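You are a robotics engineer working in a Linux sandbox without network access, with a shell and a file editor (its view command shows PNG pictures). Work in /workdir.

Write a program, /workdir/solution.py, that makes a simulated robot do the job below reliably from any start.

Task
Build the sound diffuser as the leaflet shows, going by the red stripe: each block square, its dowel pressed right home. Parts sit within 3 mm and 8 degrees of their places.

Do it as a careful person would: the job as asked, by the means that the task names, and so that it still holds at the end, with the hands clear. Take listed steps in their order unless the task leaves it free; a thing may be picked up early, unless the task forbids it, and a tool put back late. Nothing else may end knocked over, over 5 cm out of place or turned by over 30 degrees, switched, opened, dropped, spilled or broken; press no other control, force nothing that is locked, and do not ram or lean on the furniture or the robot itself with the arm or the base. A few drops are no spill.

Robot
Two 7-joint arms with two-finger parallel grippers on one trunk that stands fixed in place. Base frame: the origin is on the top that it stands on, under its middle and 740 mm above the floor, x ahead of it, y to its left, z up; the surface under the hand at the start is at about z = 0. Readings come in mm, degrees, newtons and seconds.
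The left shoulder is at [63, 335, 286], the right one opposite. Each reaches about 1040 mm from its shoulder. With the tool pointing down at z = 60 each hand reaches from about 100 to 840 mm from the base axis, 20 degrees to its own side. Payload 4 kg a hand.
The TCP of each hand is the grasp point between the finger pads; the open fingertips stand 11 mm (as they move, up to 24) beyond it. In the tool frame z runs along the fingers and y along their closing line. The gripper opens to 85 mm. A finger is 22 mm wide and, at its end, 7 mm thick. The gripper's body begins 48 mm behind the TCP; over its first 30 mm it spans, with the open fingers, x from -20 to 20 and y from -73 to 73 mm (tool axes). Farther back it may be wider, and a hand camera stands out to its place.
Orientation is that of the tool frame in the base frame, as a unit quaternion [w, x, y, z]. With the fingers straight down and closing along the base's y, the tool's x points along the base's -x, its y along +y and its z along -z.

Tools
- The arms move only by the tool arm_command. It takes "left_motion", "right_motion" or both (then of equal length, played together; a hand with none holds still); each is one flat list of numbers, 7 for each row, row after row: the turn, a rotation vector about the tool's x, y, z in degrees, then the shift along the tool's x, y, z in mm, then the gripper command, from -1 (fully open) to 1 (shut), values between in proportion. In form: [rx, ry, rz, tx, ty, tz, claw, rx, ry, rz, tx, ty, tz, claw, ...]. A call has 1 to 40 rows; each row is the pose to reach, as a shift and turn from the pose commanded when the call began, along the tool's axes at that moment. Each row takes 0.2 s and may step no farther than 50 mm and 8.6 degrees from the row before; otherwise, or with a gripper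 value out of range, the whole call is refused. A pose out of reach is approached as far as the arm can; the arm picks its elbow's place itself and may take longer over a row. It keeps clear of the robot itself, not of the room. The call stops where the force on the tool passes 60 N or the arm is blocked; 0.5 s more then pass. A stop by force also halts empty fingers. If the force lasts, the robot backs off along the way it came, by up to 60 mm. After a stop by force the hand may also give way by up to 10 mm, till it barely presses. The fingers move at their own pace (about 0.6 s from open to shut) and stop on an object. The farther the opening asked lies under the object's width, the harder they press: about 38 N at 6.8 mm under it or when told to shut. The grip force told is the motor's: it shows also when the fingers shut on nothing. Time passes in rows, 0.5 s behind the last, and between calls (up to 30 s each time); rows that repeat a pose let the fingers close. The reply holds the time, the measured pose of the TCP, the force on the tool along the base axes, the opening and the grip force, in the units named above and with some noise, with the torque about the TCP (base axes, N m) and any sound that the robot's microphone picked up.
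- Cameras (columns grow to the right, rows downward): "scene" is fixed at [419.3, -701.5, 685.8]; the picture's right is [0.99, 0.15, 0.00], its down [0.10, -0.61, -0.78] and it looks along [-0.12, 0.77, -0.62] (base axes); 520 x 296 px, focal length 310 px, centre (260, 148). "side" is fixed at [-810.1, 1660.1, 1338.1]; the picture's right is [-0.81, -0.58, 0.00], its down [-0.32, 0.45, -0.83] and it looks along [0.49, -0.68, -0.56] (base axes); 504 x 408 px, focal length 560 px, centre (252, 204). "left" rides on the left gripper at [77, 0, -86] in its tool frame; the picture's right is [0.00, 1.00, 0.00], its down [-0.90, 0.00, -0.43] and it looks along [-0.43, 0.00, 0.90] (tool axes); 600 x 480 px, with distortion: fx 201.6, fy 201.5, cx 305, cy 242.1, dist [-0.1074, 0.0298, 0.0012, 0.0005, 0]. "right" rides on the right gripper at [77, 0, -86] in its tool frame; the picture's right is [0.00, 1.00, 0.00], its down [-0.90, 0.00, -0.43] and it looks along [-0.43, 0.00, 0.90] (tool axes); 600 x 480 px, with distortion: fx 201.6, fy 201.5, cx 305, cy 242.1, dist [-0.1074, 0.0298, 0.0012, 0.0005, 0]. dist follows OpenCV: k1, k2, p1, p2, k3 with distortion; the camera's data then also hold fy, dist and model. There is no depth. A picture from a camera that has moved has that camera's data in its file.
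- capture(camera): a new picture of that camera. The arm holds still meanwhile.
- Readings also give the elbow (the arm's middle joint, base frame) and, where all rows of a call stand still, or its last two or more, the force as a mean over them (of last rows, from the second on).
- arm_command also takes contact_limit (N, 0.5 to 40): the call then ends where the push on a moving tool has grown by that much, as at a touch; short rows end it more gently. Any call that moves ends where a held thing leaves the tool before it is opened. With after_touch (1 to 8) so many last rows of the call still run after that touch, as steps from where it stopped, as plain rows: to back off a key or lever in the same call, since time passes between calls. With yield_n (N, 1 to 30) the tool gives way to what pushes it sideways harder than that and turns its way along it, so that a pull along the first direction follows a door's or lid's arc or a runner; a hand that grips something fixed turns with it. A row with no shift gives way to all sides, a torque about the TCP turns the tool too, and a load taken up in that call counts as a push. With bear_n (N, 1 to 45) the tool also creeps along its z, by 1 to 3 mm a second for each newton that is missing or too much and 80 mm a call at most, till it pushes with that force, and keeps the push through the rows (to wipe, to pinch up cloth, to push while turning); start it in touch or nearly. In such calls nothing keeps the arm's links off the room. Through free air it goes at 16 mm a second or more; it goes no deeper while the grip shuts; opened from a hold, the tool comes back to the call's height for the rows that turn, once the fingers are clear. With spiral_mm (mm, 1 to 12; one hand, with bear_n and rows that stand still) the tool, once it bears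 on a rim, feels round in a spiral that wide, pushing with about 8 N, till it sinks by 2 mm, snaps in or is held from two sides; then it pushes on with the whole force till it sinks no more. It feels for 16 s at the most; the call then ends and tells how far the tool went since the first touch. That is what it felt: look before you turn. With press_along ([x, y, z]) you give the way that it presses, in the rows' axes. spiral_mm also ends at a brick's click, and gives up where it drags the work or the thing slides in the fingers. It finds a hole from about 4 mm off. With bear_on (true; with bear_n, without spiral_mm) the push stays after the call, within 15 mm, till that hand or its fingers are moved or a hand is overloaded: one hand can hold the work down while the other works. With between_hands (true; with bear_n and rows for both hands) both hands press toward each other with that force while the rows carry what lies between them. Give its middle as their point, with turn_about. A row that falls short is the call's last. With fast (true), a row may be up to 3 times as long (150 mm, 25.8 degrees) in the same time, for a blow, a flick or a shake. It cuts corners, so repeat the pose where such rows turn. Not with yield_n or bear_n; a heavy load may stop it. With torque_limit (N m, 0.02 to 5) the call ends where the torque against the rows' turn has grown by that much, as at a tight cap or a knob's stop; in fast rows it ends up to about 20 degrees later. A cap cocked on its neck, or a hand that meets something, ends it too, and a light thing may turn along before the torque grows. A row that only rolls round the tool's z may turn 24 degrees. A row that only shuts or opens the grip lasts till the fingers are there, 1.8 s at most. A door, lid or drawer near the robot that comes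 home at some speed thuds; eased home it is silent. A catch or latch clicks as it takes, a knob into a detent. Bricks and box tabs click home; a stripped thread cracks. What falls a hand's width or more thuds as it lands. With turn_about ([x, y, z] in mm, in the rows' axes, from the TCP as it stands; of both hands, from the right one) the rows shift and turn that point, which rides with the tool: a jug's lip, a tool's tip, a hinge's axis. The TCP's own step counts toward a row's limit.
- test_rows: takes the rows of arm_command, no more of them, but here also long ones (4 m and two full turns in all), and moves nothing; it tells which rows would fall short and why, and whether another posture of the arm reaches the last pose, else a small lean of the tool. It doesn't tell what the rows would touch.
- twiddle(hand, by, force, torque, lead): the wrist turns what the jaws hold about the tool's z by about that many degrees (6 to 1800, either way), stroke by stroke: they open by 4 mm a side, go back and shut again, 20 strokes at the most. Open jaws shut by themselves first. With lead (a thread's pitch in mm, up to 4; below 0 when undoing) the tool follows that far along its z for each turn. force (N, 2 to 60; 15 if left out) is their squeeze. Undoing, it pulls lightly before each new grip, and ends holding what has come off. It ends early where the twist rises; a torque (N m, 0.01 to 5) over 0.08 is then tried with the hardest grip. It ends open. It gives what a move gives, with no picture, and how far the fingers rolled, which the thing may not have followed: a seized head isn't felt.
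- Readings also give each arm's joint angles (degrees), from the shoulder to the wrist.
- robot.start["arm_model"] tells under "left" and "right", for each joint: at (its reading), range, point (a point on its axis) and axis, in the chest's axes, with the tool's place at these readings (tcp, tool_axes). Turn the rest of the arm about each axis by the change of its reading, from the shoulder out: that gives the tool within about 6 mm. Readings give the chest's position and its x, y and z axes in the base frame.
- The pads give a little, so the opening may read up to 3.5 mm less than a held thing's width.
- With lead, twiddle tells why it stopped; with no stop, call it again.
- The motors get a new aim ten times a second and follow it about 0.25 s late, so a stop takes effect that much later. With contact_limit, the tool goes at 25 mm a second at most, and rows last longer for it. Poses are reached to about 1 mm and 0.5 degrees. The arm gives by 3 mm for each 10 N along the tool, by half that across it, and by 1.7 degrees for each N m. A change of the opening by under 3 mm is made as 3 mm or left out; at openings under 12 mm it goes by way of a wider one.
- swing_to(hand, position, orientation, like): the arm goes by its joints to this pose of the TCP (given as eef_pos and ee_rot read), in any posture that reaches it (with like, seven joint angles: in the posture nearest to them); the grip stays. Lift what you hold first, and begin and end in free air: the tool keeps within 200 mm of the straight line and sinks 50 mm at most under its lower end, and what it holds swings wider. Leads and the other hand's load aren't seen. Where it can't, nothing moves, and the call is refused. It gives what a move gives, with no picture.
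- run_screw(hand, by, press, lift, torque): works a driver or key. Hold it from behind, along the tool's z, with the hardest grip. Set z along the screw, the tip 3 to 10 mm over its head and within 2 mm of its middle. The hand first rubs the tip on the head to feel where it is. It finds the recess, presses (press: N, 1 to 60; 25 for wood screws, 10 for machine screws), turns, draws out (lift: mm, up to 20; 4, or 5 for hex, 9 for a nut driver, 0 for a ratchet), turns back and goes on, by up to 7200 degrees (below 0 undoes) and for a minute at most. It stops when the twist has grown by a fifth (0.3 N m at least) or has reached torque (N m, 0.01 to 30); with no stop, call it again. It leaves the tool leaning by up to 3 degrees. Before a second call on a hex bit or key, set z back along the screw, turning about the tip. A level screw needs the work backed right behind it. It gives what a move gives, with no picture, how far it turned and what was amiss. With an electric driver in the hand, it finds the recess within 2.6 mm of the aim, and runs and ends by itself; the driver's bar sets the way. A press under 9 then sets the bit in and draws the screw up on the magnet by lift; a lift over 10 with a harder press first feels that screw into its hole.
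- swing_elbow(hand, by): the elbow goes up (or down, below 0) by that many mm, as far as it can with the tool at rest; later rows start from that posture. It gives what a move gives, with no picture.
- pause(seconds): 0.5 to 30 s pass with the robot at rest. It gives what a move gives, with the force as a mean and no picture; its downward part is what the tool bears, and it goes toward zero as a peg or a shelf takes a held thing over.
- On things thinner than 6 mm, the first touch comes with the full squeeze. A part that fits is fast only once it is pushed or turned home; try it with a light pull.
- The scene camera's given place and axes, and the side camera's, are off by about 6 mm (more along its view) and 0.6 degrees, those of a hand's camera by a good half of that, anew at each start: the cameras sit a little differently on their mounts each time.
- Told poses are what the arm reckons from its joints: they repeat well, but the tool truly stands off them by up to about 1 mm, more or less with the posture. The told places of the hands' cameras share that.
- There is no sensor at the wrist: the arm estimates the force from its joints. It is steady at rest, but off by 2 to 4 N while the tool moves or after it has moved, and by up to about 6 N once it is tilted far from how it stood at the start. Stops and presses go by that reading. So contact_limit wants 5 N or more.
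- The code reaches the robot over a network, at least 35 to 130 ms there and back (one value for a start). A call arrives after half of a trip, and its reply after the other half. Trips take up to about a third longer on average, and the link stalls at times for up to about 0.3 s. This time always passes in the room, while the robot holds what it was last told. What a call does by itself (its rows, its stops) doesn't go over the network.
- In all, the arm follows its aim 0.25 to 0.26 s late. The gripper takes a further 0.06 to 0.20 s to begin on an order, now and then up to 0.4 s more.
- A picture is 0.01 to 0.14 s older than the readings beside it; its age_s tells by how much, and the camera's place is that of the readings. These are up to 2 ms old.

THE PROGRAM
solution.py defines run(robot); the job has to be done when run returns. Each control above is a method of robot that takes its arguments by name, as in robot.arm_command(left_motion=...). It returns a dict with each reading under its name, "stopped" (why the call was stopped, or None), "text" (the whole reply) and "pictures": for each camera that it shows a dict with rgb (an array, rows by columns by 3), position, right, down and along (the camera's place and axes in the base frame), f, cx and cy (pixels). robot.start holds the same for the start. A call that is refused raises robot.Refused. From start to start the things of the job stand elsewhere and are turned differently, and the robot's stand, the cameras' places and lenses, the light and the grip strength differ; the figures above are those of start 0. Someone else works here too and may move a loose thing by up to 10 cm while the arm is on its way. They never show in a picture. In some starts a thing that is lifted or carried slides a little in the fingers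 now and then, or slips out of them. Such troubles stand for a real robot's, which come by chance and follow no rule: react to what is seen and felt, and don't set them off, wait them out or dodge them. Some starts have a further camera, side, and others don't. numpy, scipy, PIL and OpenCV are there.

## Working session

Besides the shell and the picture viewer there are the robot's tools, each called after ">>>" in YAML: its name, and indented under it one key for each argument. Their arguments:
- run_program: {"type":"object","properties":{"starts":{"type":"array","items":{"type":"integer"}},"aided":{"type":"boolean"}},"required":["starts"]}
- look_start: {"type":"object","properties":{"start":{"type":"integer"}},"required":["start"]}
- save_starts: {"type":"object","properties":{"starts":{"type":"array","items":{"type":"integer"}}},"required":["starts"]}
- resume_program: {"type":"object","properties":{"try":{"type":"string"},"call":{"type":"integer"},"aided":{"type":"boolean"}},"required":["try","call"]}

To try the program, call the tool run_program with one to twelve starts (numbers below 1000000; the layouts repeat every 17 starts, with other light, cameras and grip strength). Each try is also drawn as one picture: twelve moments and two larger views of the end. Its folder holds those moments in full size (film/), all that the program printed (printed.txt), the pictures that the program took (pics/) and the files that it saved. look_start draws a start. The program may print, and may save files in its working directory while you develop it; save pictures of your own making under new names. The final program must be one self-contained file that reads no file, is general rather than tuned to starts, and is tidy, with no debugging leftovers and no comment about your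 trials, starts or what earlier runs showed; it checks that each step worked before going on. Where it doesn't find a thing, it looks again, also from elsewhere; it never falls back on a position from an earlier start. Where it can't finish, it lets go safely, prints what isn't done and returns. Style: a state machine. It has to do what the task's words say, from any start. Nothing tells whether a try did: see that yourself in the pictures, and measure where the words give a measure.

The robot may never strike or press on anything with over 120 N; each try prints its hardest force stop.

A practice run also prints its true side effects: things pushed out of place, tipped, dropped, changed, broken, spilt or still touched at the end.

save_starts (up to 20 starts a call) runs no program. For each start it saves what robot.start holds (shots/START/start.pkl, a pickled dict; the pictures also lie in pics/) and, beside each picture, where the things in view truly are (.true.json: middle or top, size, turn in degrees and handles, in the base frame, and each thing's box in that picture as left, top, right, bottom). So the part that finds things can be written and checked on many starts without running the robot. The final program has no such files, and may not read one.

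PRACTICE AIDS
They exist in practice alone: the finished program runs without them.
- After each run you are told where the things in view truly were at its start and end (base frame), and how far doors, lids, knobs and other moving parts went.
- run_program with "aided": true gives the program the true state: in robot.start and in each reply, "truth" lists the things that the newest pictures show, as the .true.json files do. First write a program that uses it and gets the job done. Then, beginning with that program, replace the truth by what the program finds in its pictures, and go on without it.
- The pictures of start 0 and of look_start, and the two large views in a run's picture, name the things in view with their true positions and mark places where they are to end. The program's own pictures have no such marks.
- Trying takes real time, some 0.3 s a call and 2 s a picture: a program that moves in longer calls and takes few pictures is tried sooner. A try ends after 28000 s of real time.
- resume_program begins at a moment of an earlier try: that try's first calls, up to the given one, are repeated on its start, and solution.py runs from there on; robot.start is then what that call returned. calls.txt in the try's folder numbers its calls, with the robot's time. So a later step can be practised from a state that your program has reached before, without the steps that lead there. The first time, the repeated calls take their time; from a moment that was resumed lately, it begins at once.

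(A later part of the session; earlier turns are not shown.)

View /tmp/e103.png

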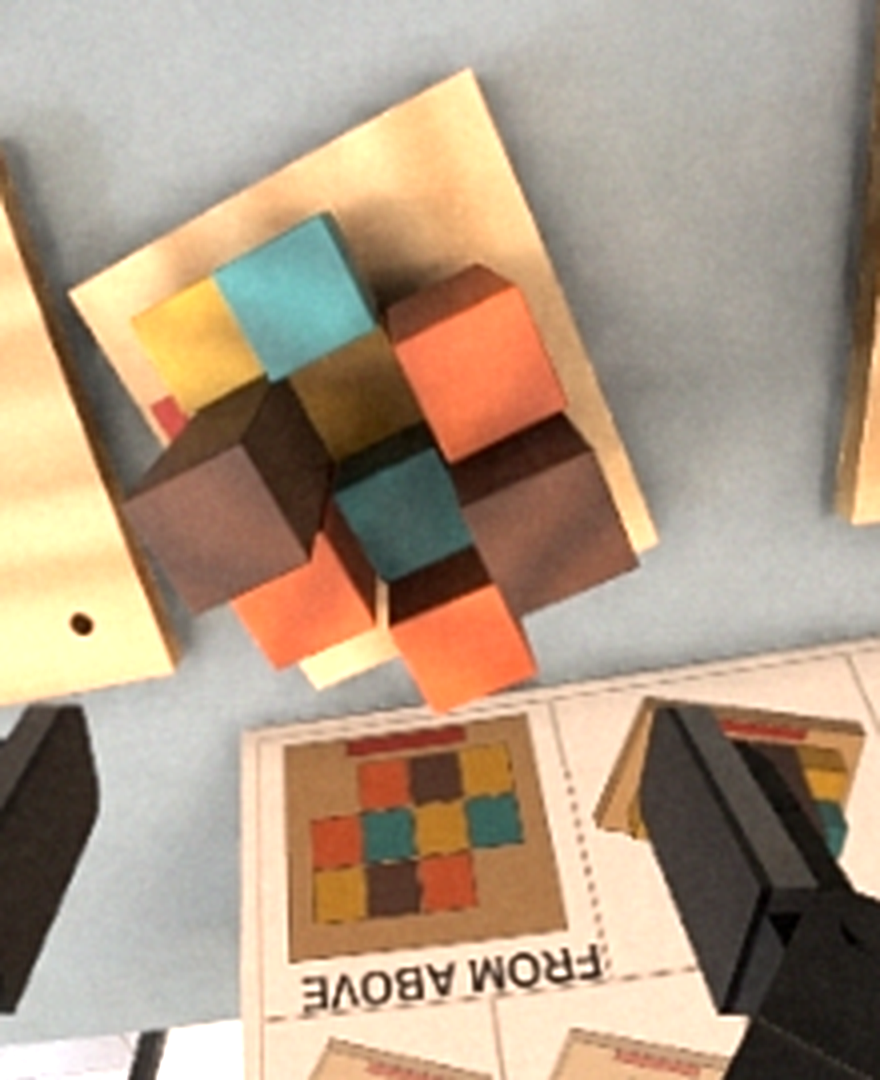

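```bash
cd /workdir && sed -n 1,62p solution.py; cat src/j_builder.py | grep -v 'note('
```

```text
"""Builds the sound diffuser: ten dowelled blocks go into a drilled backing, shortest first.

The hand cameras find the backing, the leaflet and every block in whatever way it lies. A planner
picks a hand and a grip with which the block can be both lifted and set upright into its hole; a
block that allows no such grip is first laid down elsewhere. `Builder` is the state machine.

Units are mm, degrees and newtons. A pose is a 4 x 4 matrix in the base frame unless it says
otherwise, and most helpers take whole stacks of them.
"""
import itertools
from contextlib import suppress
from dataclasses import dataclass, field, replace
from enum import Enum, auto

import cv2
import numpy as np
from scipy import ndimage
from scipy.optimize import least_squares
from scipy.sparse.csgraph import dijkstra
from scipy.spatial.transform import Rotation

# ---------------------------------------------------------------------------------- the kit

HEIGHT = {"short": 30.0, "medium": 60.0, "long": 90.0, "tall": 120.0}  # in the leaflet's order
WIDTH = 40.0
EDGE_RADIUS = 1.1
DOWEL_LENGTH = 13.0
DOWEL_RADIUS = 4.0

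# The leaflet's view from above, with the red stripe below the last row.
LEAFLET_PLAN = ((None, "long", "tall", "short"),
                ("medium", "short", "medium", "long"),
                ("short", "tall", "long", None))
PLAN = {(column, 2 - row): kind for row, kinds in enumerate(LEAFLET_PLAN)
        for column, kind in enumerate(kinds) if kind}

# The backing's frame lies in the middle of its top face, with the stripe toward -y.
PITCH = 42.0
HOLES = {cell: np.array([(cell[0] - 1.5) * PITCH, (cell[1] - 1) * PITCH, 0.0]) for cell in PLAN}
BACKING_HALF = np.array([104.0, 87.0, 10.0])
STRIPE_Y, STRIPE_HALF = -77.0, (50.0, 6.0)
BOARD_TOP = 20.0  # of the backing and of the racks

# The leaflet's frame lies on the table under the middle of its lower edge, with y to its back.
LEAFLET_HALF_WIDTH, LEAFLET_SLOPE, LEAFLET_LEAN, LEAFLET_DEPTH = 210.0, 306.0, 30.0, 196.0
UNSEEN_HEIGHT = 270.0  # until the table has been seen, the leaflet's top may be anywhere


class Hindered(Exception):
    """A step could not be done as planned."""


class NoWay(Hindered):
    """No clear way was found for an arm."""


SETBACKS = (Hindered, ValueError)  # the latter comes from a fit or a plan with nothing to go on


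# ---------------------------------------------------------------------------------- geometry

CORNERS = np.array(list(itertools.product((-1.0, 1.0), repeat=3)))
# ---------------------------------------------------------------------------------- the job

LOOKOUT_HEIGHT = 320.0
# Where each hand looks from (x, y, z, yaw; counted outward): usually, and if something is missing.
LOOKOUTS = (((260, 140, 320, 0), (380, 290, 330, 160), (200, 540, 320, 140), REST),
            ((230, 40, 310, 20), (430, 60, 340, 100), (500, 430, 330, 130), (260, 620, 310, 100)))
SEEK_FORCE, PUSH_FORCE = 10.0, 23.0  # with the block in the fingers
PRESS_FORCE = 35.0  # with the fingers on its top
ENTERED = DOWEL_LENGTH - 4.5  # a block that is less high above its seat has its dowel in the hole
MOST_LEAN = 1.2  # mm that a seated block's middle may be aside of its hole
MOST_MISSES, MOST_SETBACKS, MOST_JOBS = 5, 25, 45


class State(Enum):
    SURVEY = auto()
    CHOOSE = auto()
    APPROACH = auto()
    GRIP = auto()
    TUG = auto()
    CARRY = auto()
    LAY_DOWN = auto()
    ALIGN = auto()
    INSERT = auto()
    CHECK = auto()
    STRAIGHTEN = auto()
    PRESS = auto()
    RECOVER = auto()
    INSPECT = auto()
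    FINISH = auto()
    DONE = auto()


class Builder:
    """Each state is a method that does one step, checks it and names the next state."""

    def __init__(self, robot):
        self.link = Link(robot)
        self.arms = [Arm(self.link, "left"), Arm(self.link, "right")]
        self.table = Table()
        self.planner = Planner(self.table, self.arms)
        self.rng = np.random.default_rng(0)
        self.arm = self.arms[0]  # the one at work
        self.job = self.placing = self.block = self.last_hold = None
        self.felt_home = self.scene_in_doubt = False
        self.misses = self.setbacks = self.jobs_begun = self.regrips_left = 0

    def build(self):
        state = State.SURVEY
        while state is not State.DONE:
            try:
                state = getattr(self, state.name.lower())()
            except SETBACKS as reason:
                print(f"{state.name.lower()}: {reason}")
                self.setbacks += 1
                self.scene_in_doubt = not isinstance(reason, NoWay) or self.setbacks % 3 == 0
                state = State.RECOVER if self.setbacks < MOST_SETBACKS else State.FINISH

    # ------------------------------------------------------------------------------ states

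    def survey(self):
        """Finds everything anew, and looks again from elsewhere while something is missing."""
        for attempt in range(3):
            views = [view for arm in self.arms for view in self.look_around(arm, attempt)]
            if not self.table.find_fixtures(views):
                continue
            for arm in self.arms:
                if not arm.mount.calibrated:
                    views += self.look_at_backing(arm, 185, 3)
                    self.table.calibrate(arm, views)
            self.table.find_loose(views, self.arms, self.rng)
            missing = self.table.missing(self.arm.held)
            if not any(missing.values()) or (attempt and not missing.get(self.table.due)):
                break
        if self.table.backing is None:
            raise Hindered("the backing or the leaflet is not to be seen")
        return State.CARRY if self.arm.held else State.CHOOSE

    def choose(self):
        kind = self.table.due
        if kind is None:
            return State.INSPECT
        self.jobs_begun += 1
        if self.jobs_begun > MOST_JOBS:
            return State.FINISH
        for self.block in self.table.loose_of(kind):
            if self.table.cell_under(self.block):
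                return State.PRESS
        self.job = self.planner.next_seating(kind) or self.planner.next_shifting(kind)
        if self.job is None:
            self.setbacks += MOST_SETBACKS // 3
            raise Hindered(f"no {kind} block is to be had")
        self.arm, self.block, self.misses = self.job.arm, self.job.block, 0
        return State.APPROACH

    def approach(self):
        """Brings the open hand near the block, looks closely and plans the grip anew."""
        arm, block = self.arm, self.block
        for _ in range(3):
            self.clear_way(arm)
            self.travel(arm, self.job.joints, self.job.opening, block.pose @ self.job.grip)
            view = self.look(arm)
            self.table.confirm(view, arm)
            try:
                self.table.look_closely(block, view, self.rng)
            except Hindered:
                self.planner.setbacks.append(block.pose @ self.job.grip)
                raise
            self.job = self.planner.job(arm, block, self.job.grips, self.job.goals)
            if self.job is None:
                break
            if arm.is_at(self.job.joints, 25):
                return State.GRIP
        return State.CHOOSE

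    def grip(self):
        arm, block, job = self.arm, self.block, self.job
        tool = block.pose @ job.grip
        arm.set_opening(job.opening)
        if arm.feel(tool @ shift(z=10 - STAND_OFF), tool):
            arm.set_opening(0)
        if not arm.holds(job.grips.width):
            self.planner.setbacks.append(tool)
            arm.set_opening(job.opening)
            raise Hindered(f"the {block.kind} block was not caught")
        if job.grips.width < WIDTH:
            return State.TUG
        self.table.loose.remove(block)
        arm.take(block)
        self.withdraw(arm)
        self.measure_grip(self.look(arm))
        return State.CARRY

    def tug(self):
        """Draws a block along the table by its dowel."""
        arm, block, job = self.arm, self.block, self.job
        start = arm.pose
        arm.feel(shift(z=1) @ job.placing.goal @ job.grip)
        block.pose = arm.pose @ inverse(start) @ block.pose
        return self.leave_lying(job.grips.width)

    def carry(self):
        """Takes the block above its hole or, if it cannot be seated as it is held, a bare place."""
        arm, block = self.arm, self.block
        placings = (self.planner.placing(arm, goals) for goals in self.destinations())
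        self.placing = next(filter(None, placings), None)
        if self.placing is None:
            self.put_down_here()
            raise Hindered(f"there was no way to take the {block.kind} block anywhere")
        self.clear_way(arm)
        self.travel(arm, self.placing.joints, aim=self.placing.goal @ arm.grip)
        return State.ALIGN if self.placing.cell else State.LAY_DOWN

    def lay_down(self):
        arm, block = self.arm, self.block
        view = self.look(arm)
        self.measure_grip(view)
        self.table.confirm(view, arm)
        arm.feel(shift(z=25) @ self.placing.goal @ arm.grip)
        arm.feel(shift(z=-20) @ self.placing.goal @ arm.grip, speed=15)
        arm.check_load()
        block.pose = arm.pose @ inverse(arm.grip)
        if block.pose[2, 3] > self.placing.goal[2, 3] + 8:
            self.planner.setbacks.append(self.placing.goal @ arm.grip)
            raise Hindered("something is in the way where the block was to lie")
        self.table.loose.append(block)
        return self.leave_lying(WIDTH)

    def align(self):
        """Measures block and backing in one picture, and again from just above the neighbours."""
        arm, cell = self.arm, self.placing.cell
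        for last in (False, True):
            view = self.look(arm)
            self.measure_grip(view)
            self.table.confirm(view, arm)
            self.table.track_backing(view, arm)
            placing = self.planner.placing(arm, self.planner.seats(self.block, [cell]))
            if placing is None or length(to_vector(inverse(placing.goal) @ self.placing.goal)) > 30:
                self.misses += 1
                self.withdraw(arm)
                return State.CARRY
            self.placing = placing
            stops = np.array([shift(z=self.rise()), shift(z=3) @ self.table.way_down(cell)[0]])
            if not last and not arm.feel(*stops @ placing.goal @ arm.grip):
                raise Hindered("the block met something above the backing")
        return State.INSERT

    def insert(self):
        """Lowers the block past its neighbours, feels for the hole and pushes the dowel in."""
        arm, cell = self.arm, self.placing.cell
        scatter = shift(*min(self.misses, 2) * self.rng.normal(0, (0.4, 0.4, 0)))
        self.link.heard_snap = self.felt_home = False
        if arm.feel(*scatter @ self.table.way_down(cell) @ self.placing.goal @ arm.grip):
            arm.bear_down(SEEK_FORCE, 1.6)
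            if self.rise() > ENTERED:
                arm.bear_down(PUSH_FORCE, 0.8, spiral_mm=4)
            if self.rise() < ENTERED:
                arm.push_home(PUSH_FORCE)
        arm.check_load()
        if not self.link.heard_snap and self.rise() > ENTERED:
            self.misses += 1
            self.withdraw(arm)
            return State.ALIGN if self.misses < MOST_MISSES else State.CARRY
        self.block.pose = shift(z=max(self.rise(), 0)) @ self.placing.goal
        self.table.loose.append(self.block)
        self.regrips_left = 2
        self.release(WIDTH)
        return State.CHECK

    def check(self):
        """Looks whether a block that was pushed home sits as it should, or else where it is."""
        arm, block, table = self.arm, self.block, self.table
        cell = table.cell_under(block)
        view = self.look(arm)
        table.confirm(view, arm)
        table.track_backing(view, arm)
        went_home = cell and (self.link.heard_snap or self.felt_home)
        pose = table.seated_pose(block, cell, view) if went_home else None
        if pose is None:
            block.views = []
            table.look_closely(block, view, self.rng)
            return State.CHOOSE
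        block.pose = pose
        if self.regrips_left and length(pose[:2, 3] - seat(table.backing, cell)[:2, 3]) > MOST_LEAN:
            return State.STRAIGHTEN
        table.loose.remove(block)
        table.filled.append(cell)
        return State.CHOOSE

    def straighten(self):
        """Grips a block again that went home aslant, and draws its top over its dowel."""
        arm, block = self.arm, self.block
        self.regrips_left -= 1
        if arm.feel(self.last_hold):
            arm.set_opening(0)
            goal = arm.pose[:2, 3] - HEIGHT[block.kind] * block.pose[:2, 2]
            for _ in range(3):
                arm.glide(shift(*np.clip(goal - arm.pose[:2, 3], -3, 3)) @ arm.pose, speed=10)
        self.release(WIDTH)
        return State.CHECK

    def press(self):
        """Presses with shut fingers on a block that stands in its hole."""
        block, self.regrips_left = self.block, 0
        top = shift(*place_of(block.pose @ shift(z=block.half[2])))
        sides = np.array([0, -1, 1])
        tools = (top @ turn("z", np.arange(0, 360, 30))[:, None] @ turn("y", 20 * sides) @ DOWN
                 @ shift(FINGER_HALF_WIDTH * sides, 0, -fingertip(0))).reshape(-1, 4, 4)
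        ways = shift(z=np.array([35, 0])) @ tools[:, None]
        found = {arm: self.planner.reach(arm, ways, 8 * lean_cost(tools), hand_shape(0), [block])
                 for arm in self.arms}
        arm = self.arm = min(found, key=lambda arm: found[arm][0])
        _, way, joints = found[arm]
        if joints is None:
            raise Hindered(f"no hand gets at the top of the {block.kind} block")
        self.clear_way(arm)
        self.travel(arm, joints, 0, tools[way])
        arm.feel(shift(z=6) @ tools[way])
        self.link.heard_snap = False
        arm.push_home(PRESS_FORCE)
        proud = fingers(0).at(arm.pose).corners()[..., 2].min() - BOARD_TOP - HEIGHT[block.kind]
        self.felt_home = proud < 0.5 + 0.5 * block.times_pressed
        block.times_pressed += 1
        self.withdraw(arm)
        arm.set_opening(WIDTH + APPROACH_PLAY[0])
        return State.CHECK

    def recover(self):
        """Gets the hand into free air after a setback."""
        arm = self.arm
        self.misses += 1
        if arm.held and not arm.holds(WIDTH):
            arm.held = None
        if self.planner.space(arm).hand_gaps(arm.pose, arm.shape) < SWING_GAP:
            self.withdraw(arm)
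        if self.scene_in_doubt or self.job is None:
            return State.SURVEY
        return State.CARRY if arm.held else State.CHOOSE

    def inspect(self):
        """Looks at the finished work once more."""
        arm = self.arm
        for view in self.look_at_backing(arm, 260, 1):
            self.table.confirm(view, arm)
        return State.FINISH

    def finish(self):
        with suppress(*SETBACKS):
            if self.arm.held:
                self.misses = MOST_MISSES
                self.carry()
                self.lay_down()
        with suppress(*SETBACKS):
            if self.arm.held:
                self.put_down_here()
        for arm in self.arms:
            with suppress(*SETBACKS):
                self.travel(arm, arm.rest)
        left = [f"{PLAN[cell]} block in column {cell[0] + 1}, row {cell[1] + 1} from the stripe"
                for cell in PLAN if cell not in self.table.filled]
        print("Not done: " + "; ".join(left) if left else "All ten blocks are home.")
        return State.DONE

    # ------------------------------------------------------------------------------ moving

    def destinations(self):
        """Sets of goals for the held block, the most welcome first."""
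        block, cell = self.block, self.job.placing.cell
        if cell and self.misses < MOST_MISSES:
            yield self.planner.seats(block, [cell])
            yield self.planner.seats(block, self.table.open_cells(block.kind))
        elif not cell and not self.misses:
            yield self.job.goals
        for slant in (0, 20, 40):
            yield self.planner.resting_places(block, slant)

    def travel(self, arm, joints, opening=None, aim=None):
        """Swings to a posture by a clear way. If there is none, the aim is avoided from then on."""
        shape = arm.shape if opening is None else arm.shape + hand_shape(opening)
        space = self.planner.space(arm, other_at_rest=False)
        routes = (space.route(arm.joints, joints, shape, self.rng) for _ in range(3))
        if not (arm.is_at(joints)
                or any(all(map(arm.swing, route)) for route in itertools.takewhile(len, routes))):
            self.planner.setbacks += [] if aim is None else [aim]
            raise NoWay(f"there is no clear way for the {arm.side} arm")
        if opening is not None:
            arm.set_opening(opening)

    def clear_way(self, arm):
        other = self.planner.other(arm)
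        self.travel(other, other.rest)

    def withdraw(self, arm):
        free = arm.feel(self.planner.way_out(arm), force=15)
        arm.check_load()
        if not free:
            raise Hindered(f"the {arm.side} hand met something as it drew back")

    def release(self, width):
        self.arm.ease_off()
        self.last_hold = self.arm.pose
        self.arm.set_opening(width + RELEASE_PLAY)
        self.arm.held = None
        self.withdraw(self.arm)

    def leave_lying(self, width):
        block = self.block
        block.times_shifted += 1
        block.views = []
        self.release(width)
        view = self.look(self.arm)
        self.table.confirm(view, self.arm)
        self.table.look_closely(block, view, self.rng)
        return State.CHOOSE

    def put_down_here(self):
        arm = self.arm
        while arm.pose[2, 3] > 0 and arm.feel(shift(z=-100) @ arm.pose):
            arm.check_load()
        self.release(WIDTH)

    def rise(self):
        """How high the held block is above its goal."""
        return (self.arm.pose @ inverse(self.arm.grip))[2, 3] - self.placing.goal[2, 3]

    # ------------------------------------------------------------------------------ looking

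    def look(self, arm):
        other = self.planner.other(arm)
        return arm.look(other.boxes(other.joints) + MAST)

    def look_from(self, arm, poses):
        """The view from the handiest of the poses, in a list that is empty if none is reached."""
        joints = self.planner.reach(arm, poses[:, None], np.zeros(len(poses)), arm.shape)[2]
        if joints is not None:
            with suppress(NoWay):
                self.clear_way(arm)
                self.travel(arm, joints, None if arm.held else FULL_OPENING)
                return [self.look(arm)]
        return []

    def look_around(self, arm, attempt):
        if self.table.backing is None:
            for each in self.arms:
                if each.pose[2, 3] < LOOKOUT_HEIGHT - 15:
                    each.glide(shift(z=LOOKOUT_HEIGHT - each.pose[2, 3]) @ each.pose, speed=150)
        scatter = (attempt > 1) * self.rng.normal(0, (40, 40, 0, 20), (4, 4))
        return [view for place in LOOKOUTS[attempt % 2] + scatter
                for view in self.look_from(arm, arm.own_side(*place)[None])]

    def look_at_backing(self, arm, height, count):
        x, y, _ = place_of(self.table.backing)
        views = []
        for yaw, lean in ((100, -15), (50, 12), (5, 0))[-count:]:
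            yaws = yaw + self.rng.uniform(-10, 10) + np.array([0, 15])
            poses = arm.own_side(x - 10, arm.outward * y, height, yaws) @ turn("y", lean)
            views += self.look_from(arm, poses)
        return views

    def measure_grip(self, view):
        arm = self.arm
        arm.check_load()
        arm.grip = find_grip(view, arm.held.kind, arm.grip)


def run(robot):
    Builder(robot).build()
```

>>> run_program:
  starts: [114,115,116,117,118,170003,340006,510010,680012,850014,17015,34016]
  aided: false

```text
start 114: the program ran to its end; ended at 677 s after 324 calls; force stops 0; side effects: none; picture: runs/019_start114/film.png
truly, at the start (base frame, mm): diffuser backing middle [270.0, -35.0, 10.0], turned -91.0 degrees; long block middle [286.0, 211.0, 59.0], turned -100.0 degrees; tall block middle [500.0, 253.0, 20.0], turned 80.0 degrees; short block middle [176.0, 301.0, 28.0], turned 139.0 degrees; medium block middle [213.0, 102.0, 28.0], turned 175.0 degrees; short block middle [186.0, -413.0, 20.0], turned -180.0 degrees; medium block middle [290.0, -280.0, 44.0], turned -90.0 degrees; long block middle [361.0, 147.0, 59.0], turned -100.0 degrees; short block middle [205.0, -230.0, 29.0], turned -90.0 degrees; tall block middle [499.0, -316.0, 20.0], turned 101.0 degrees; long block middle [453.0, -219.0, 42.0], turned 87.0 degrees; diffuser leaflet middle [567.0, -66.0, 133.0], turned -93.0 degrees; block rack middle [286.0, 211.0, 10.0], turned -100.0 degrees; block stand middle [290.0, -280.0, 10.0], turned -90.0 degrees; red mini jack plug middle [419.0, 450.0, 13.0], turned -90.0 degrees
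truly, at the end (base frame, mm): diffuser backing middle [270.0, -34.0, 10.0], turned -91.0 degrees; long block middle [269.0, -97.0, 59.0], turned -90.0 degrees; tall block middle [228.0, -13.0, 74.0], turned 179.0 degrees; short block middle [229.0, 29.0, 29.0], turned 89.0 degrees; medium block middle [270.0, -55.0, 44.0], turned 89.0 degrees; short block middle [270.0, -13.0, 29.0], turned 89.0 degrees; medium block middle [271.0, 29.0, 44.0], turned -91.0 degrees; long block middle [228.0, -55.0, 59.0], turned -90.0 degrees; short block middle [311.0, -98.0, 29.0], turned -91.0 degrees; tall block middle [312.0, -56.0, 74.0], turned -91.0 degrees; long block middle [312.0, -14.0, 59.0], turned -91.0 degrees; yellow synthesizer lead middle [297.0, 523.0, 10.0]; red synthesizer lead middle [296.0, 465.0, 10.0]; pink synthesizer lead middle [296.0, 581.0, 10.0]; small lead board middle [320.0, 523.0, 4.0], turned -90.0 degrees; yellow mini jack plug middle [419.0, 508.0, 13.0], turned -90.0 degrees
carry: there is no clear way for the left arm
All ten blocks are home.

start 115: the program ran to its end; ended at 3971 s after 1909 calls; force stops 0; side effects: none; picture: runs/019_start115/film.png
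truly, at the start (base frame, mm): diffuser backing middle [303.0, 42.0, 10.0], turned -64.0 degrees; long block middle [273.0, 282.0, 59.0], turned -90.0 degrees; tall block middle [476.0, 350.0, 20.0], turned -89.0 degrees; short block middle [190.0, 382.0, 21.0], turned 154.0 degrees; medium block middle [188.0, 232.0, 44.0], turned -90.0 degrees; short block middle [94.0, -236.0, 22.0], turned -69.0 degrees; medium block middle [290.0, -230.0, 44.0], turned -90.0 degrees; long block middle [469.0, 208.0, 22.0], turned 85.0 degrees; short block middle [220.0, -108.0, 20.0], turned 105.0 degrees; tall block middle [375.0, -280.0, 74.0], turned -90.0 degrees; long block middle [375.0, -180.0, 59.0], turned -90.0 degrees; diffuser leaflet middle [565.0, -22.0, 133.0], turned -84.0 degrees; block rack middle [273.0, 282.0, 10.0], turned -90.0 degrees; block stand middle [290.0, -230.0, 10.0], turned -90.0 degrees; red mini jack plug middle [419.0, 500.0, 13.0], turned -90.0 degrees; red mini jack plug middle [419.0, 530.0, 13.0], turned -90.0 degrees
truly, at the end (base frame, mm): diffuser backing middle [187.0, 609.0, 19.0], turned 42.0 degrees; long block middle [138.0, 626.0, 65.0], turned -48.0 degrees; tall block middle [472.0, 288.0, 20.0], turned -47.0 degrees; short block middle [167.0, 536.0, 36.0], turned -138.0 degrees; medium block middle [200.0, 623.0, 54.0], turned 42.0 degrees; short block middle [170.0, 595.0, 36.0], turned 132.0 degrees; medium block middle [138.0, 567.0, 49.0], turned 41.0 degrees; long block middle [227.0, 592.0, 71.0], turned -139.0 degrees; short block middle [204.0, 683.0, 38.0], turned -142.0 degrees; tall block middle [193.0, 566.0, 84.0], turned 41.0 degrees; long block middle [231.0, 653.0, 71.0], turned 41.0 degrees; red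 synthesizer lead middle [296.0, 515.0, 10.0]; yellow synthesizer lead middle [300.0, 574.0, 10.0]; small lead board middle [320.0, 573.0, 4.0], turned -90.0 degrees; pink synthesizer lead middle [296.0, 631.0, 10.0]; red mini jack plug middle [420.0, 530.0, 13.0], turned -90.0 degrees
align: the backing does not show as it should
align: the backing does not show as it should
lay_down: a tall block is not where it was
align: the backing does not show as it should
survey: the tall block has slipped out of the fingers
align: the backing does not show as it should
align: the backing does not show as it should
align: the backing does not show as it should
survey: the tall block has slipped out of the fingers
align: the backing does not show as it should
align: the backing does not show as it should
align: the backing does not show as it should
align: the backing does not show as it should
align: the backing does not show as it should
align: the backing does not show as it should
align: the backing does not show as it should
align: the backing does not show as it should
align: the backing does not show as it should
survey: the tall block has slipped out of the fingers
align: the backing does not show as it should
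align: the backing does not show as it should
align: the backing does not show as it should
align: the backing does not show as it should
align: the backing does not show as it should
align: the backing does not show as it should
Not done: tall block in column 3, row 3 from the stripe

start 116: the program ran to its end; ended at 590 s after 296 calls; force stops 0; side effects: none; picture: runs/019_start116/film.png
truly, at the start (base frame, mm): diffuser backing middle [320.0, -30.0, 10.0], turned 166.0 degrees; long block middle [290.0, 220.0, 59.0], turned -90.0 degrees; tall block middle [366.0, 410.0, 27.0], turned 17.0 degrees; short block middle [168.0, 322.0, 19.0], turned -44.0 degrees; medium block middle [205.0, 170.0, 44.0], turned -90.0 degrees; short block middle [219.0, -415.0, 22.0], turned 73.0 degrees; medium block middle [282.0, -280.0, 44.0], turned -89.0 degrees; long block middle [375.0, 170.0, 59.0], turned -90.0 degrees; short block middle [196.0, -232.0, 29.0], turned -89.0 degrees; tall block middle [344.0, -452.0, 20.0], turned 177.0 degrees; long block middle [366.0, -229.0, 59.0], turned -89.0 degrees; diffuser leaflet middle [575.0, 85.0, 133.0], turned -89.0 degrees; block rack middle [290.0, 220.0, 10.0], turned -90.0 degrees; block stand middle [282.0, -280.0, 10.0], turned -89.0 degrees; red mini jack plug middle [414.0, 457.0, 14.0], turned -90.0 degrees; red mini jack plug middle [419.0, 480.0, 13.0], turned -90.0 degrees
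truly, at the end (base frame, mm): diffuser backing middle [320.0, -30.0, 10.0], turned 166.0 degrees; long block middle [331.0, -76.0, 59.0], turned -104.0 degrees; tall block middle [290.0, -66.0, 74.0], turned -104.0 degrees; short block middle [249.0, -56.0, 29.0], turned -13.0 degrees; medium block middle [300.0, -25.0, 44.0], turned -104.0 degrees; short block middle [341.0, -35.0, 29.0], turned 166.0 degrees; medium block middle [381.0, -45.0, 44.0], turned -103.0 degrees; long block middle [259.0, -15.0, 59.0], turned -104.0 degrees; short block middle [392.0, -5.0, 29.0], turned -14.0 degrees; tall block middle [350.0, 6.0, 74.0], turned -104.0 degrees; long block middle [310.0, 16.0, 59.0], turned -14.0 degrees; yellow synthesizer lead middle [297.0, 523.0, 10.0]; red synthesizer lead middle [294.0, 468.0, 10.0]; pink synthesizer lead middle [296.0, 581.0, 10.0]; small lead board middle [320.0, 523.0, 4.0], turned -90.0 degrees; yellow mini jack plug middle [419.0, 508.0, 13.0], turned -90.0 degrees
All ten blocks are home.

start 117: the program ran to its end; ended at 677 s after 332 calls; force stops 0; side effects: none; picture: runs/019_start117/film.png
truly, at the start (base frame, mm): diffuser backing middle [223.0, -111.0, 10.0], turned -179.0 degrees; long block middle [290.0, 120.0, 59.0], turned -90.0 degrees; tall block middle [303.0, 294.0, 26.0], turned 177.0 degrees; short block middle [63.0, 179.0, 22.0], turned -81.0 degrees; medium block middle [205.0, 70.0, 44.0], turned -90.0 degrees; short block middle [108.0, -432.0, 22.0], turned -76.0 degrees; medium block middle [290.0, -380.0, 44.0], turned -90.0 degrees; long block middle [375.0, 70.0, 59.0], turned -90.0 degrees; short block middle [257.0, -264.0, 19.0], turned -143.0 degrees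; tall block middle [344.0, -559.0, 20.0], turned 178.0 degrees; long block middle [375.0, -330.0, 59.0], turned -90.0 degrees; diffuser leaflet middle [562.0, -178.0, 133.0], turned -96.0 degrees; block rack middle [290.0, 120.0, 10.0], turned -90.0 degrees; block stand middle [290.0, -380.0, 10.0], turned -90.0 degrees; red mini jack plug middle [419.0, 350.0, 13.0], turned -91.0 degrees
truly, at the end (base frame, mm): diffuser backing middle [224.0, -112.0, 10.0], turned -178.0 degrees; long block middle [202.0, -71.0, 59.0], turned -88.0 degrees; tall block middle [244.0, -70.0, 74.0], turned 92.0 degrees; short block middle [285.0, -68.0, 29.0], turned -88.0 degrees; medium block middle [287.0, -110.0, 44.0], turned -89.0 degrees; short block middle [162.0, -156.0, 29.0], turned 1.0 degrees; medium block middle [203.0, -113.0, 44.0], turned -88.0 degrees; long block middle [161.0, -114.0, 59.0], turned 1.0 degrees; short block middle [245.0, -111.0, 29.0], turned -178.0 degrees; tall block middle [204.0, -155.0, 74.0], turned 92.0 degrees; long block middle [246.0, -153.0, 59.0], turned -88.0 degrees; pink synthesizer lead middle [296.0, 481.0, 10.0]; yellow synthesizer lead middle [296.0, 423.0, 10.0]; small lead board middle [320.0, 423.0, 4.0], turned -90.0 degrees; pink mini jack plug middle [419.0, 496.0, 13.0], turned -90.0 degrees; block stand middle [290.0, -380.0, 10.0], turned -90.0 degrees
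All ten blocks are home.

start 118: the program ran to its end; ended at 755 s after 377 calls; force stops 0; side effects: none; picture: runs/019_start118/film.png
truly, at the start (base frame, mm): diffuser backing middle [253.0, -91.0, 10.0], turned -15.0 degrees; long block middle [290.0, 120.0, 59.0], turned -90.0 degrees; tall block middle [396.0, 305.0, 29.0], turned -100.0 degrees; short block middle [111.0, 206.0, 22.0], turned -134.0 degrees; medium block middle [205.0, 70.0, 44.0], turned -90.0 degrees; short block middle [126.0, -505.0, 22.0], turned -163.0 degrees; medium block middle [290.0, -380.0, 44.0], turned -90.0 degrees; long block middle [375.0, 70.0, 59.0], turned -90.0 degrees; short block middle [199.0, -263.0, 20.0], turned 169.0 degrees; tall block middle [406.0, -558.0, 20.0], turned -177.0 degrees; long block middle [421.0, -213.0, 20.0], turned -17.0 degrees; diffuser leaflet middle [570.0, -99.0, 133.0], turned -93.0 degrees; block stand middle [290.0, -380.0, 10.0], turned -90.0 degrees; block rack middle [290.0, 120.0, 10.0], turned -90.0 degrees
truly, at the end (base frame, mm): diffuser backing middle [253.0, -91.0, 10.0], turned -14.0 degrees; long block middle [315.0, -107.0, 59.0], turned -104.0 degrees; tall block middle [284.0, -56.0, 74.0], turned 165.0 degrees; short block middle [325.0, -66.0, 29.0], turned 165.0 degrees; medium block middle [274.0, -96.0, 44.0], turned -105.0 degrees; short block middle [182.0, -116.0, 29.0], turned -104.0 degrees; medium block middle [192.0, -75.0, 44.0], turned -104.0 degrees; long block middle [243.0, -45.0, 59.0], turned -104.0 degrees; short block middle [233.0, -86.0, 29.0], turned -15.0 degrees; tall block middle [222.0, -127.0, 74.0], turned 165.0 degrees; long block middle [263.0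, -137.0, 59.0], turned 75.0 degrees; pink synthesizer lead middle [296.0, 481.0, 10.0]; yellow synthesizer lead middle [297.0, 423.0, 10.0]; small lead board middle [320.0, 423.0, 4.0], turned -90.0 degrees; block stand middle [290.0, -380.0, 10.0], turned -90.0 degrees; red synthesizer lead middle [300.0, 367.0, 10.0]
carry: the long block has slipped out of the fingers
All ten blocks are home.

start 170003: the program ran to its end; ended at 740 s after 369 calls; force stops 0; side effects: none; picture: runs/019_start170003/film.png
truly, at the start (base frame, mm): diffuser backing middle [314.0, -132.0, 10.0], turned -111.0 degrees; long block middle [290.0, 120.0, 59.0], turned -90.0 degrees; tall block middle [492.0, 246.0, 20.0], turned 119.0 degrees; short block middle [139.0, 190.0, 20.0], turned -112.0 degrees; medium block middle [205.0, 70.0, 44.0], turned -90.0 degrees; short block middle [90.0, -453.0, 22.0], turned -17.0 degrees; medium block middle [299.0, -384.0, 44.0], turned -83.0 degrees; long block middle [375.0, 70.0, 59.0], turned -90.0 degrees; short block middle [209.0, -344.0, 29.0], turned -83.0 degrees; tall block middle [389.0, -424.0, 74.0], turned -83.0 degrees; long block middle [378.0, -324.0, 59.0], turned -83.0 degrees; diffuser leaflet middle [557.0, -134.0, 133.0], turned -89.0 degrees; block stand middle [299.0, -384.0, 10.0], turned -83.0 degrees; block rack middle [290.0, 120.0, 10.0], turned -90.0 degrees
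truly, at the end (base frame, mm): diffuser backing middle [313.0, -132.0, 10.0], turned -111.0 degrees; long block middle [267.0, -137.0, 59.0], turned -111.0 degrees; tall block middle [345.0, -167.0, 74.0], turned 70.0 degrees; short block middle [321.0, -112.0, 29.0], turned 69.0 degrees; medium block middle [336.0, -73.0, 44.0], turned -111.0 degrees; short block middle [297.0, -58.0, 29.0], turned 69.0 degrees; medium block middle [306.0, -152.0, 44.0], turned -20.0 degrees; long block middle [360.0, -127.0, 59.0], turned -111.0 degrees; short block middle [330.0, -206.0, 29.0], turned -111.0 degrees; tall block middle [282.0, -97.0, 74.0], turned -21.0 degrees; long block middle [291.0, -191.0, 59.0], turned -21.0 degrees; pink synthesizer lead middle [296.0, 481.0, 10.0]; yellow synthesizer lead middle [297.0, 423.0, 10.0]; small lead board middle [320.0, 423.0, 4.0], turned -90.0 degrees; pink mini jack plug middle [419.0, 496.0, 13.0], turned -90.0 degrees; block stand middle [299.0, -384.0, 10.0], turned -83.0 degrees
grip: the tall block was not caught
All ten blocks are home.

start 340006: the program ran to its end; ended at 584 s after 296 calls; force stops 0; side effects: none; picture: runs/019_start340006/film.png
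truly, at the start (base frame, mm): diffuser backing middle [254.0, -73.0, 10.0], turned -53.0 degrees; long block middle [290.0, 170.0, 59.0], turned -90.0 degrees; tall block middle [375.0, 220.0, 74.0], turned -90.0 degrees; short block middle [79.0, 163.0, 22.0], turned -22.0 degrees; medium block middle [205.0, 120.0, 44.0], turned -90.0 degrees; short block middle [106.0, -427.0, 22.0], turned 19.0 degrees; medium block middle [290.0, -330.0, 44.0], turned -90.0 degrees; long block middle [375.0, 120.0, 59.0], turned -90.0 degrees; short block middle [205.0, -280.0, 29.0], turned -90.0 degrees; tall block middle [375.0, -380.0, 74.0], turned -90.0 degrees; long block middle [375.0, -280.0, 59.0], turned -90.0 degrees; diffuser leaflet middle [547.0, 20.0, 133.0], turned -89.0 degrees; block stand middle [290.0, -330.0, 10.0], turned -90.0 degrees; block rack middle [290.0, 170.0, 10.0], turned -90.0 degrees
truly, at the end (base frame, mm): diffuser backing middle [254.0, -74.0, 10.0], turned -53.0 degrees; long block middle [233.0, -116.0, 59.0], turned -144.0 degrees; tall block middle [207.0, -82.0, 74.0], turned -54.0 degrees; short block middle [183.0, -48.0, 29.0], turned -52.0 degrees; medium block middle [266.0, -91.0, 44.0], turned -143.0 degrees; short block middle [241.0, -57.0, 29.0], turned 37.0 degrees; medium block middle [216.0, -23.0, 44.0], turned -53.0 degrees; long block middle [275.0, -32.0, 59.0], turned -144.0 degrees; short block middle [325.0, -99.0, 29.0], turned -53.0 degrees; tall block middle [300.0, -65.0, 74.0], turned -54.0 degrees; long block middle [292.0, -124.0, 59.0], turned -53.0 degrees; pink synthesizer lead middle [296.0, 531.0, 10.0]; yellow synthesizer lead middle [297.0, 473.0, 10.0]; small lead board middle [320.0, 473.0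, 4.0], turned -90.0 degrees; red synthesizer lead middle [296.0, 415.0, 10.0]; pink mini jack plug middle [419.0, 516.0, 13.0], turned -90.0 degrees
All ten blocks are home.

start 510010: the program ran to its end; ended at 644 s after 321 calls; force stops 0; side effects: none; picture: runs/019_start510010/film.png
truly, at the start (base frame, mm): diffuser backing middle [225.0, -117.0, 10.0], turned -90.0 degrees; long block middle [282.0, 110.0, 59.0], turned -95.0 degrees; tall block middle [371.0, 153.0, 74.0], turned -95.0 degrees; short block middle [70.0, 149.0, 22.0], turned 145.0 degrees; medium block middle [193.0, 0.0, 36.0], turned 5.0 degrees; short block middle [104.0, -491.0, 22.0], turned -172.0 degrees; medium block middle [290.0, -380.0, 44.0], turned -90.0 degrees; long block middle [362.0, 53.0, 59.0], turned -95.0 degrees; short block middle [184.0, -256.0, 19.0], turned -8.0 degrees; tall block middle [469.0, -532.0, 20.0], turned 22.0 degrees; long block middle [375.0, -330.0, 59.0], turned -90.0 degrees; diffuser leaflet middle [559.0, -91.0, 133.0], turned -84.0 degrees; block stand middle [290.0, -380.0, 10.0], turned -90.0 degrees; block rack middle [282.0, 110.0, 10.0], turned -95.0 degrees
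truly, at the end (base frame, mm): diffuser backing middle [224.0, -117.0, 10.0], turned -90.0 degrees; long block middle [182.0, -139.0, 59.0], turned -90.0 degrees; tall block middle [266.0, -139.0, 74.0], turned -180.0 degrees; short block middle [224.0, -96.0, 29.0], turned 91.0 degrees; medium block middle [224.0, -54.0, 44.0], turned -89.0 degrees; short block middle [182.0, -54.0, 29.0], turned 0.0 degrees; medium block middle [224.0, -138.0, 44.0], turned -90.0 degrees; long block middle [266.0, -97.0, 59.0], turned -90.0 degrees; short block middle [266.0, -180.0, 29.0], turned -90.0 degrees; tall block middle [182.0, -96.0, 74.0], turned 0.0 degrees; long block middle [225.0, -180.0, 59.0], turned -180.0 degrees; pink synthesizer lead middle [296.0, 481.0, 10.0]; yellow synthesizer lead middle [297.0, 423.0, 10.0]; small lead board middle [320.0, 423.0, 4.0], turned -90.0 degrees; pink mini jack plug middle [419.0, 496.0, 13.0], turned -90.0 degrees; block stand middle [290.0, -380.0, 10.0], turned -90.0 degrees
All ten blocks are home.

start 680012: the program ran to its end; ended at 908 s after 452 calls; force stops 0; side effects: none; picture: runs/019_start680012/film.png
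truly, at the start (base frame, mm): diffuser backing middle [270.0, -35.0, 10.0], turned -91.0 degrees; long block middle [286.0, 211.0, 59.0], turned -100.0 degrees; tall block middle [500.0, 253.0, 20.0], turned 80.0 degrees; short block middle [176.0, 301.0, 28.0], turned 139.0 degrees; medium block middle [213.0, 102.0, 28.0], turned 175.0 degrees; short block middle [186.0, -413.0, 20.0], turned -180.0 degrees; medium block middle [290.0, -280.0, 44.0], turned -90.0 degrees; long block middle [361.0, 147.0, 59.0], turned -100.0 degrees; short block middle [205.0, -230.0, 29.0], turned -90.0 degrees; tall block middle [499.0, -316.0, 20.0], turned 101.0 degrees; long block middle [453.0, -219.0, 42.0], turned 87.0 degrees; diffuser leaflet middle [567.0, -66.0, 133.0], turned -93.0 degrees; block stand middle [290.0, -280.0, 10.0], turned -90.0 degrees; block rack middle [286.0, 211.0, 10.0], turned -100.0 degrees
truly, at the end (base frame, mm): diffuser backing middle [270.0, -35.0, 10.0], turned -91.0 degrees; long block middle [269.0, -97.0, 59.0], turned -91.0 degrees; tall block middle [312.0, -56.0, 74.0], turned 0.0 degrees; short block middle [229.0, 29.0, 29.0], turned 89.0 degrees; medium block middle [270.0, -55.0, 44.0], turned 89.0 degrees; short block middle [270.0, -14.0, 29.0], turned 89.0 degrees; medium block middle [271.0, 28.0, 44.0], turned -91.0 degrees; long block middle [228.0, -55.0, 59.0], turned -91.0 degrees; short block middle [311.0, -98.0, 29.0], turned -91.0 degrees; tall block middle [229.0, -12.0, 74.0], turned -1.0 degrees; long block middle [312.0, -14.0, 59.0], turned 89.0 degrees; yellow synthesizer lead middle [297.0, 523.0, 10.0]; red synthesizer lead middle [296.0, 465.0, 10.0]; pink synthesizer lead middle [296.0, 581.0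, 10.0]; small lead board middle [320.0, 523.0, 4.0], turned -90.0 degrees; yellow mini jack plug middle [419.0, 508.0, 13.0], turned -90.0 degrees
grip: the medium block has slipped out of the fingers
carry: there is no clear way for the left arm
approach: a tall block is not where it was
carry: the tall block has slipped out of the fingers
All ten blocks are home.

start 850014: the program ran to its end; ended at 574 s after 293 calls; force stops 0; side effects: none; picture: runs/019_start850014/film.png
truly, at the start (base frame, mm): diffuser backing middle [320.0, -30.0, 10.0], turned 166.0 degrees; long block middle [290.0, 220.0, 59.0], turned -90.0 degrees; tall block middle [366.0, 410.0, 27.0], turned 17.0 degrees; short block middle [167.0, 322.0, 19.0], turned -44.0 degrees; medium block middle [205.0, 170.0, 44.0], turned -90.0 degrees; short block middle [219.0, -415.0, 22.0], turned 73.0 degrees; medium block middle [282.0, -280.0, 44.0], turned -89.0 degrees; long block middle [375.0, 170.0, 59.0], turned -90.0 degrees; short block middle [197.0, -231.0, 29.0], turned -89.0 degrees; tall block middle [344.0, -452.0, 20.0], turned 177.0 degrees; long block middle [366.0, -229.0, 59.0], turned -89.0 degrees; diffuser leaflet middle [575.0, 85.0, 133.0], turned -89.0 degrees; block stand middle [282.0, -280.0, 10.0], turned -89.0 degrees; block rack middle [290.0, 220.0, 10.0], turned -90.0 degrees
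truly, at the end (base frame, mm): diffuser backing middle [320.0, -29.0, 10.0], turned 166.0 degrees; long block middle [330.0, -75.0, 59.0], turned -104.0 degrees; tall block middle [289.0, -65.0, 74.0], turned -104.0 degrees; short block middle [249.0, -55.0, 29.0], turned -13.0 degrees; medium block middle [300.0, -24.0, 44.0], turned -104.0 degrees; short block middle [340.0, -34.0, 29.0], turned 76.0 degrees; medium block middle [381.0, -44.0, 44.0], turned -104.0 degrees; long block middle [259.0, -14.0, 59.0], turned -104.0 degrees; short block middle [391.0, -4.0, 29.0], turned -14.0 degrees; tall block middle [350.0, 6.0, 74.0], turned -103.0 degrees; long block middle [310.0, 16.0, 59.0], turned -13.0 degrees; yellow synthesizer lead middle [296.0, 523.0, 10.0]; red synthesizer lead middle [294.0, 469.0, 10.0]; pink synthesizer lead middle [296.0, 581.0, 10.0]; small lead board middle [320.0, 523.0, 4.0], turned -90.0 degrees; yellow mini jack plug middle [419.0, 508.0, 13.0], turned -90.0 degrees
All ten blocks are home.

start 17015: the program ran to its end; ended at 880 s after 419 calls; force stops 0; side effects: none; picture: runs/019_start17015/film.png
truly, at the start (base frame, mm): diffuser backing middle [223.0, -111.0, 10.0], turned -179.0 degrees; long block middle [290.0, 120.0, 59.0], turned -90.0 degrees; tall block middle [303.0, 294.0, 26.0], turned 177.0 degrees; short block middle [63.0, 179.0, 22.0], turned -81.0 degrees; medium block middle [205.0, 70.0, 44.0], turned -90.0 degrees; short block middle [108.0, -432.0, 22.0], turned -76.0 degrees; medium block middle [290.0, -380.0, 44.0], turned -90.0 degrees; long block middle [375.0, 70.0, 59.0], turned -90.0 degrees; short block middle [257.0, -264.0, 19.0], turned -143.0 degrees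; tall block middle [343.0, -559.0, 20.0], turned 178.0 degrees; long block middle [375.0, -330.0, 59.0], turned -90.0 degrees; diffuser leaflet middle [562.0, -178.0, 133.0], turned -96.0 degrees; block rack middle [290.0, 120.0, 10.0], turned -90.0 degrees; block stand middle [290.0, -380.0, 10.0], turned -90.0 degrees
truly, at the end (base frame, mm): diffuser backing middle [223.0, -112.0, 10.0], turned -179.0 degrees; long block middle [160.0, -113.0, 59.0], turned -89.0 degrees; tall block middle [243.0, -70.0, 74.0], turned 92.0 degrees; short block middle [285.0, -68.0, 29.0], turned -89.0 degrees; medium block middle [286.0, -110.0, 44.0], turned -89.0 degrees; short block middle [161.0, -155.0, 29.0], turned -89.0 degrees; medium block middle [202.0, -112.0, 44.0], turned -89.0 degrees; long block middle [245.0, -153.0, 59.0], turned -88.0 degrees; short block middle [244.0, -111.0, 29.0], turned -179.0 degrees; tall block middle [203.0, -154.0, 74.0], turned -179.0 degrees; long block middle [201.0, -70.0, 59.0], turned 1.0 degrees; pink synthesizer lead middle [296.0, 481.0, 10.0]; yellow synthesizer lead middle [297.0, 423.0, 10.0]; small lead board middle [320.0, 423.0, 4.0], turned -90.0 degrees; pink mini jack plug middle [419.0, 496.0, 13.0], turned -90.0 degrees; block stand middle [290.0, -380.0, 10.0], turned -90.0 degrees
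approach: a short block is not where it was
grip: the long block has slipped out of the fingers
carry: the long block has slipped out of the fingers
All ten blocks are home.

start 34016: the program ran to its end; ended at 1118 s after 521 calls; force stops 0; side effects: none; picture: runs/019_start34016/film.png
truly, at the start (base frame, mm): diffuser backing middle [253.0, -91.0, 10.0], turned -15.0 degrees; long block middle [290.0, 120.0, 59.0], turned -90.0 degrees; tall block middle [396.0, 305.0, 29.0], turned -100.0 degrees; short block middle [111.0, 206.0, 22.0], turned -134.0 degrees; medium block middle [205.0, 70.0, 44.0], turned -90.0 degrees; short block middle [126.0, -505.0, 22.0], turned -163.0 degrees; medium block middle [290.0, -380.0, 44.0], turned -90.0 degrees; long block middle [375.0, 70.0, 59.0], turned -90.0 degrees; short block middle [199.0, -263.0, 20.0], turned 169.0 degrees; tall block middle [406.0, -558.0, 20.0], turned -177.0 degrees; long block middle [421.0, -213.0, 20.0], turned -17.0 degrees; diffuser leaflet middle [570.0, -99.0, 133.0], turned -93.0 degrees; block stand middle [290.0, -380.0, 10.0], turned -90.0 degrees; block rack middle [290.0, 120.0, 10.0], turned -90.0 degrees
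truly, at the end (base frame, mm): diffuser backing middle [253.0, -90.0, 10.0], turned -14.0 degrees; long block middle [243.0, -45.0, 59.0], turned -105.0 degrees; tall block middle [284.0, -55.0, 74.0], turned 166.0 degrees; short block middle [182.0, -115.0, 29.0], turned -104.0 degrees; medium block middle [273.0, -96.0, 44.0], turned -105.0 degrees; medium block middle [192.0, -75.0, 44.0], turned -105.0 degrees; long block middle [263.0, -136.0, 59.0], turned -105.0 degrees; short block middle [325.0, -66.0, 29.0], turned 165.0 degrees; tall block middle [222.0, -125.0, 74.0], turned -104.0 degrees; long block middle [314.0, -106.0, 59.0], turned 76.0 degrees; pink synthesizer lead middle [296.0, 481.0, 10.0]; yellow synthesizer lead middle [297.0, 423.0, 10.0]; small lead board middle [320.0, 423.0, 4.0], turned -90.0 degrees; pink mini jack plug middle [419.0, 496.0, 13.0], turned -90.0 degrees; block stand middle [290.0, -380.0, 10.0], turned -90.0 degrees; pink mini jack plug middle [419.0, 466.0, 13.0], turned -90.0 degrees
grip: the short block was not caught
carry: the short block has slipped out of the fingers
grip: the long block has slipped out of the fingers
carry: the tall block has slipped out of the fingers
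All ten blocks are home.
```

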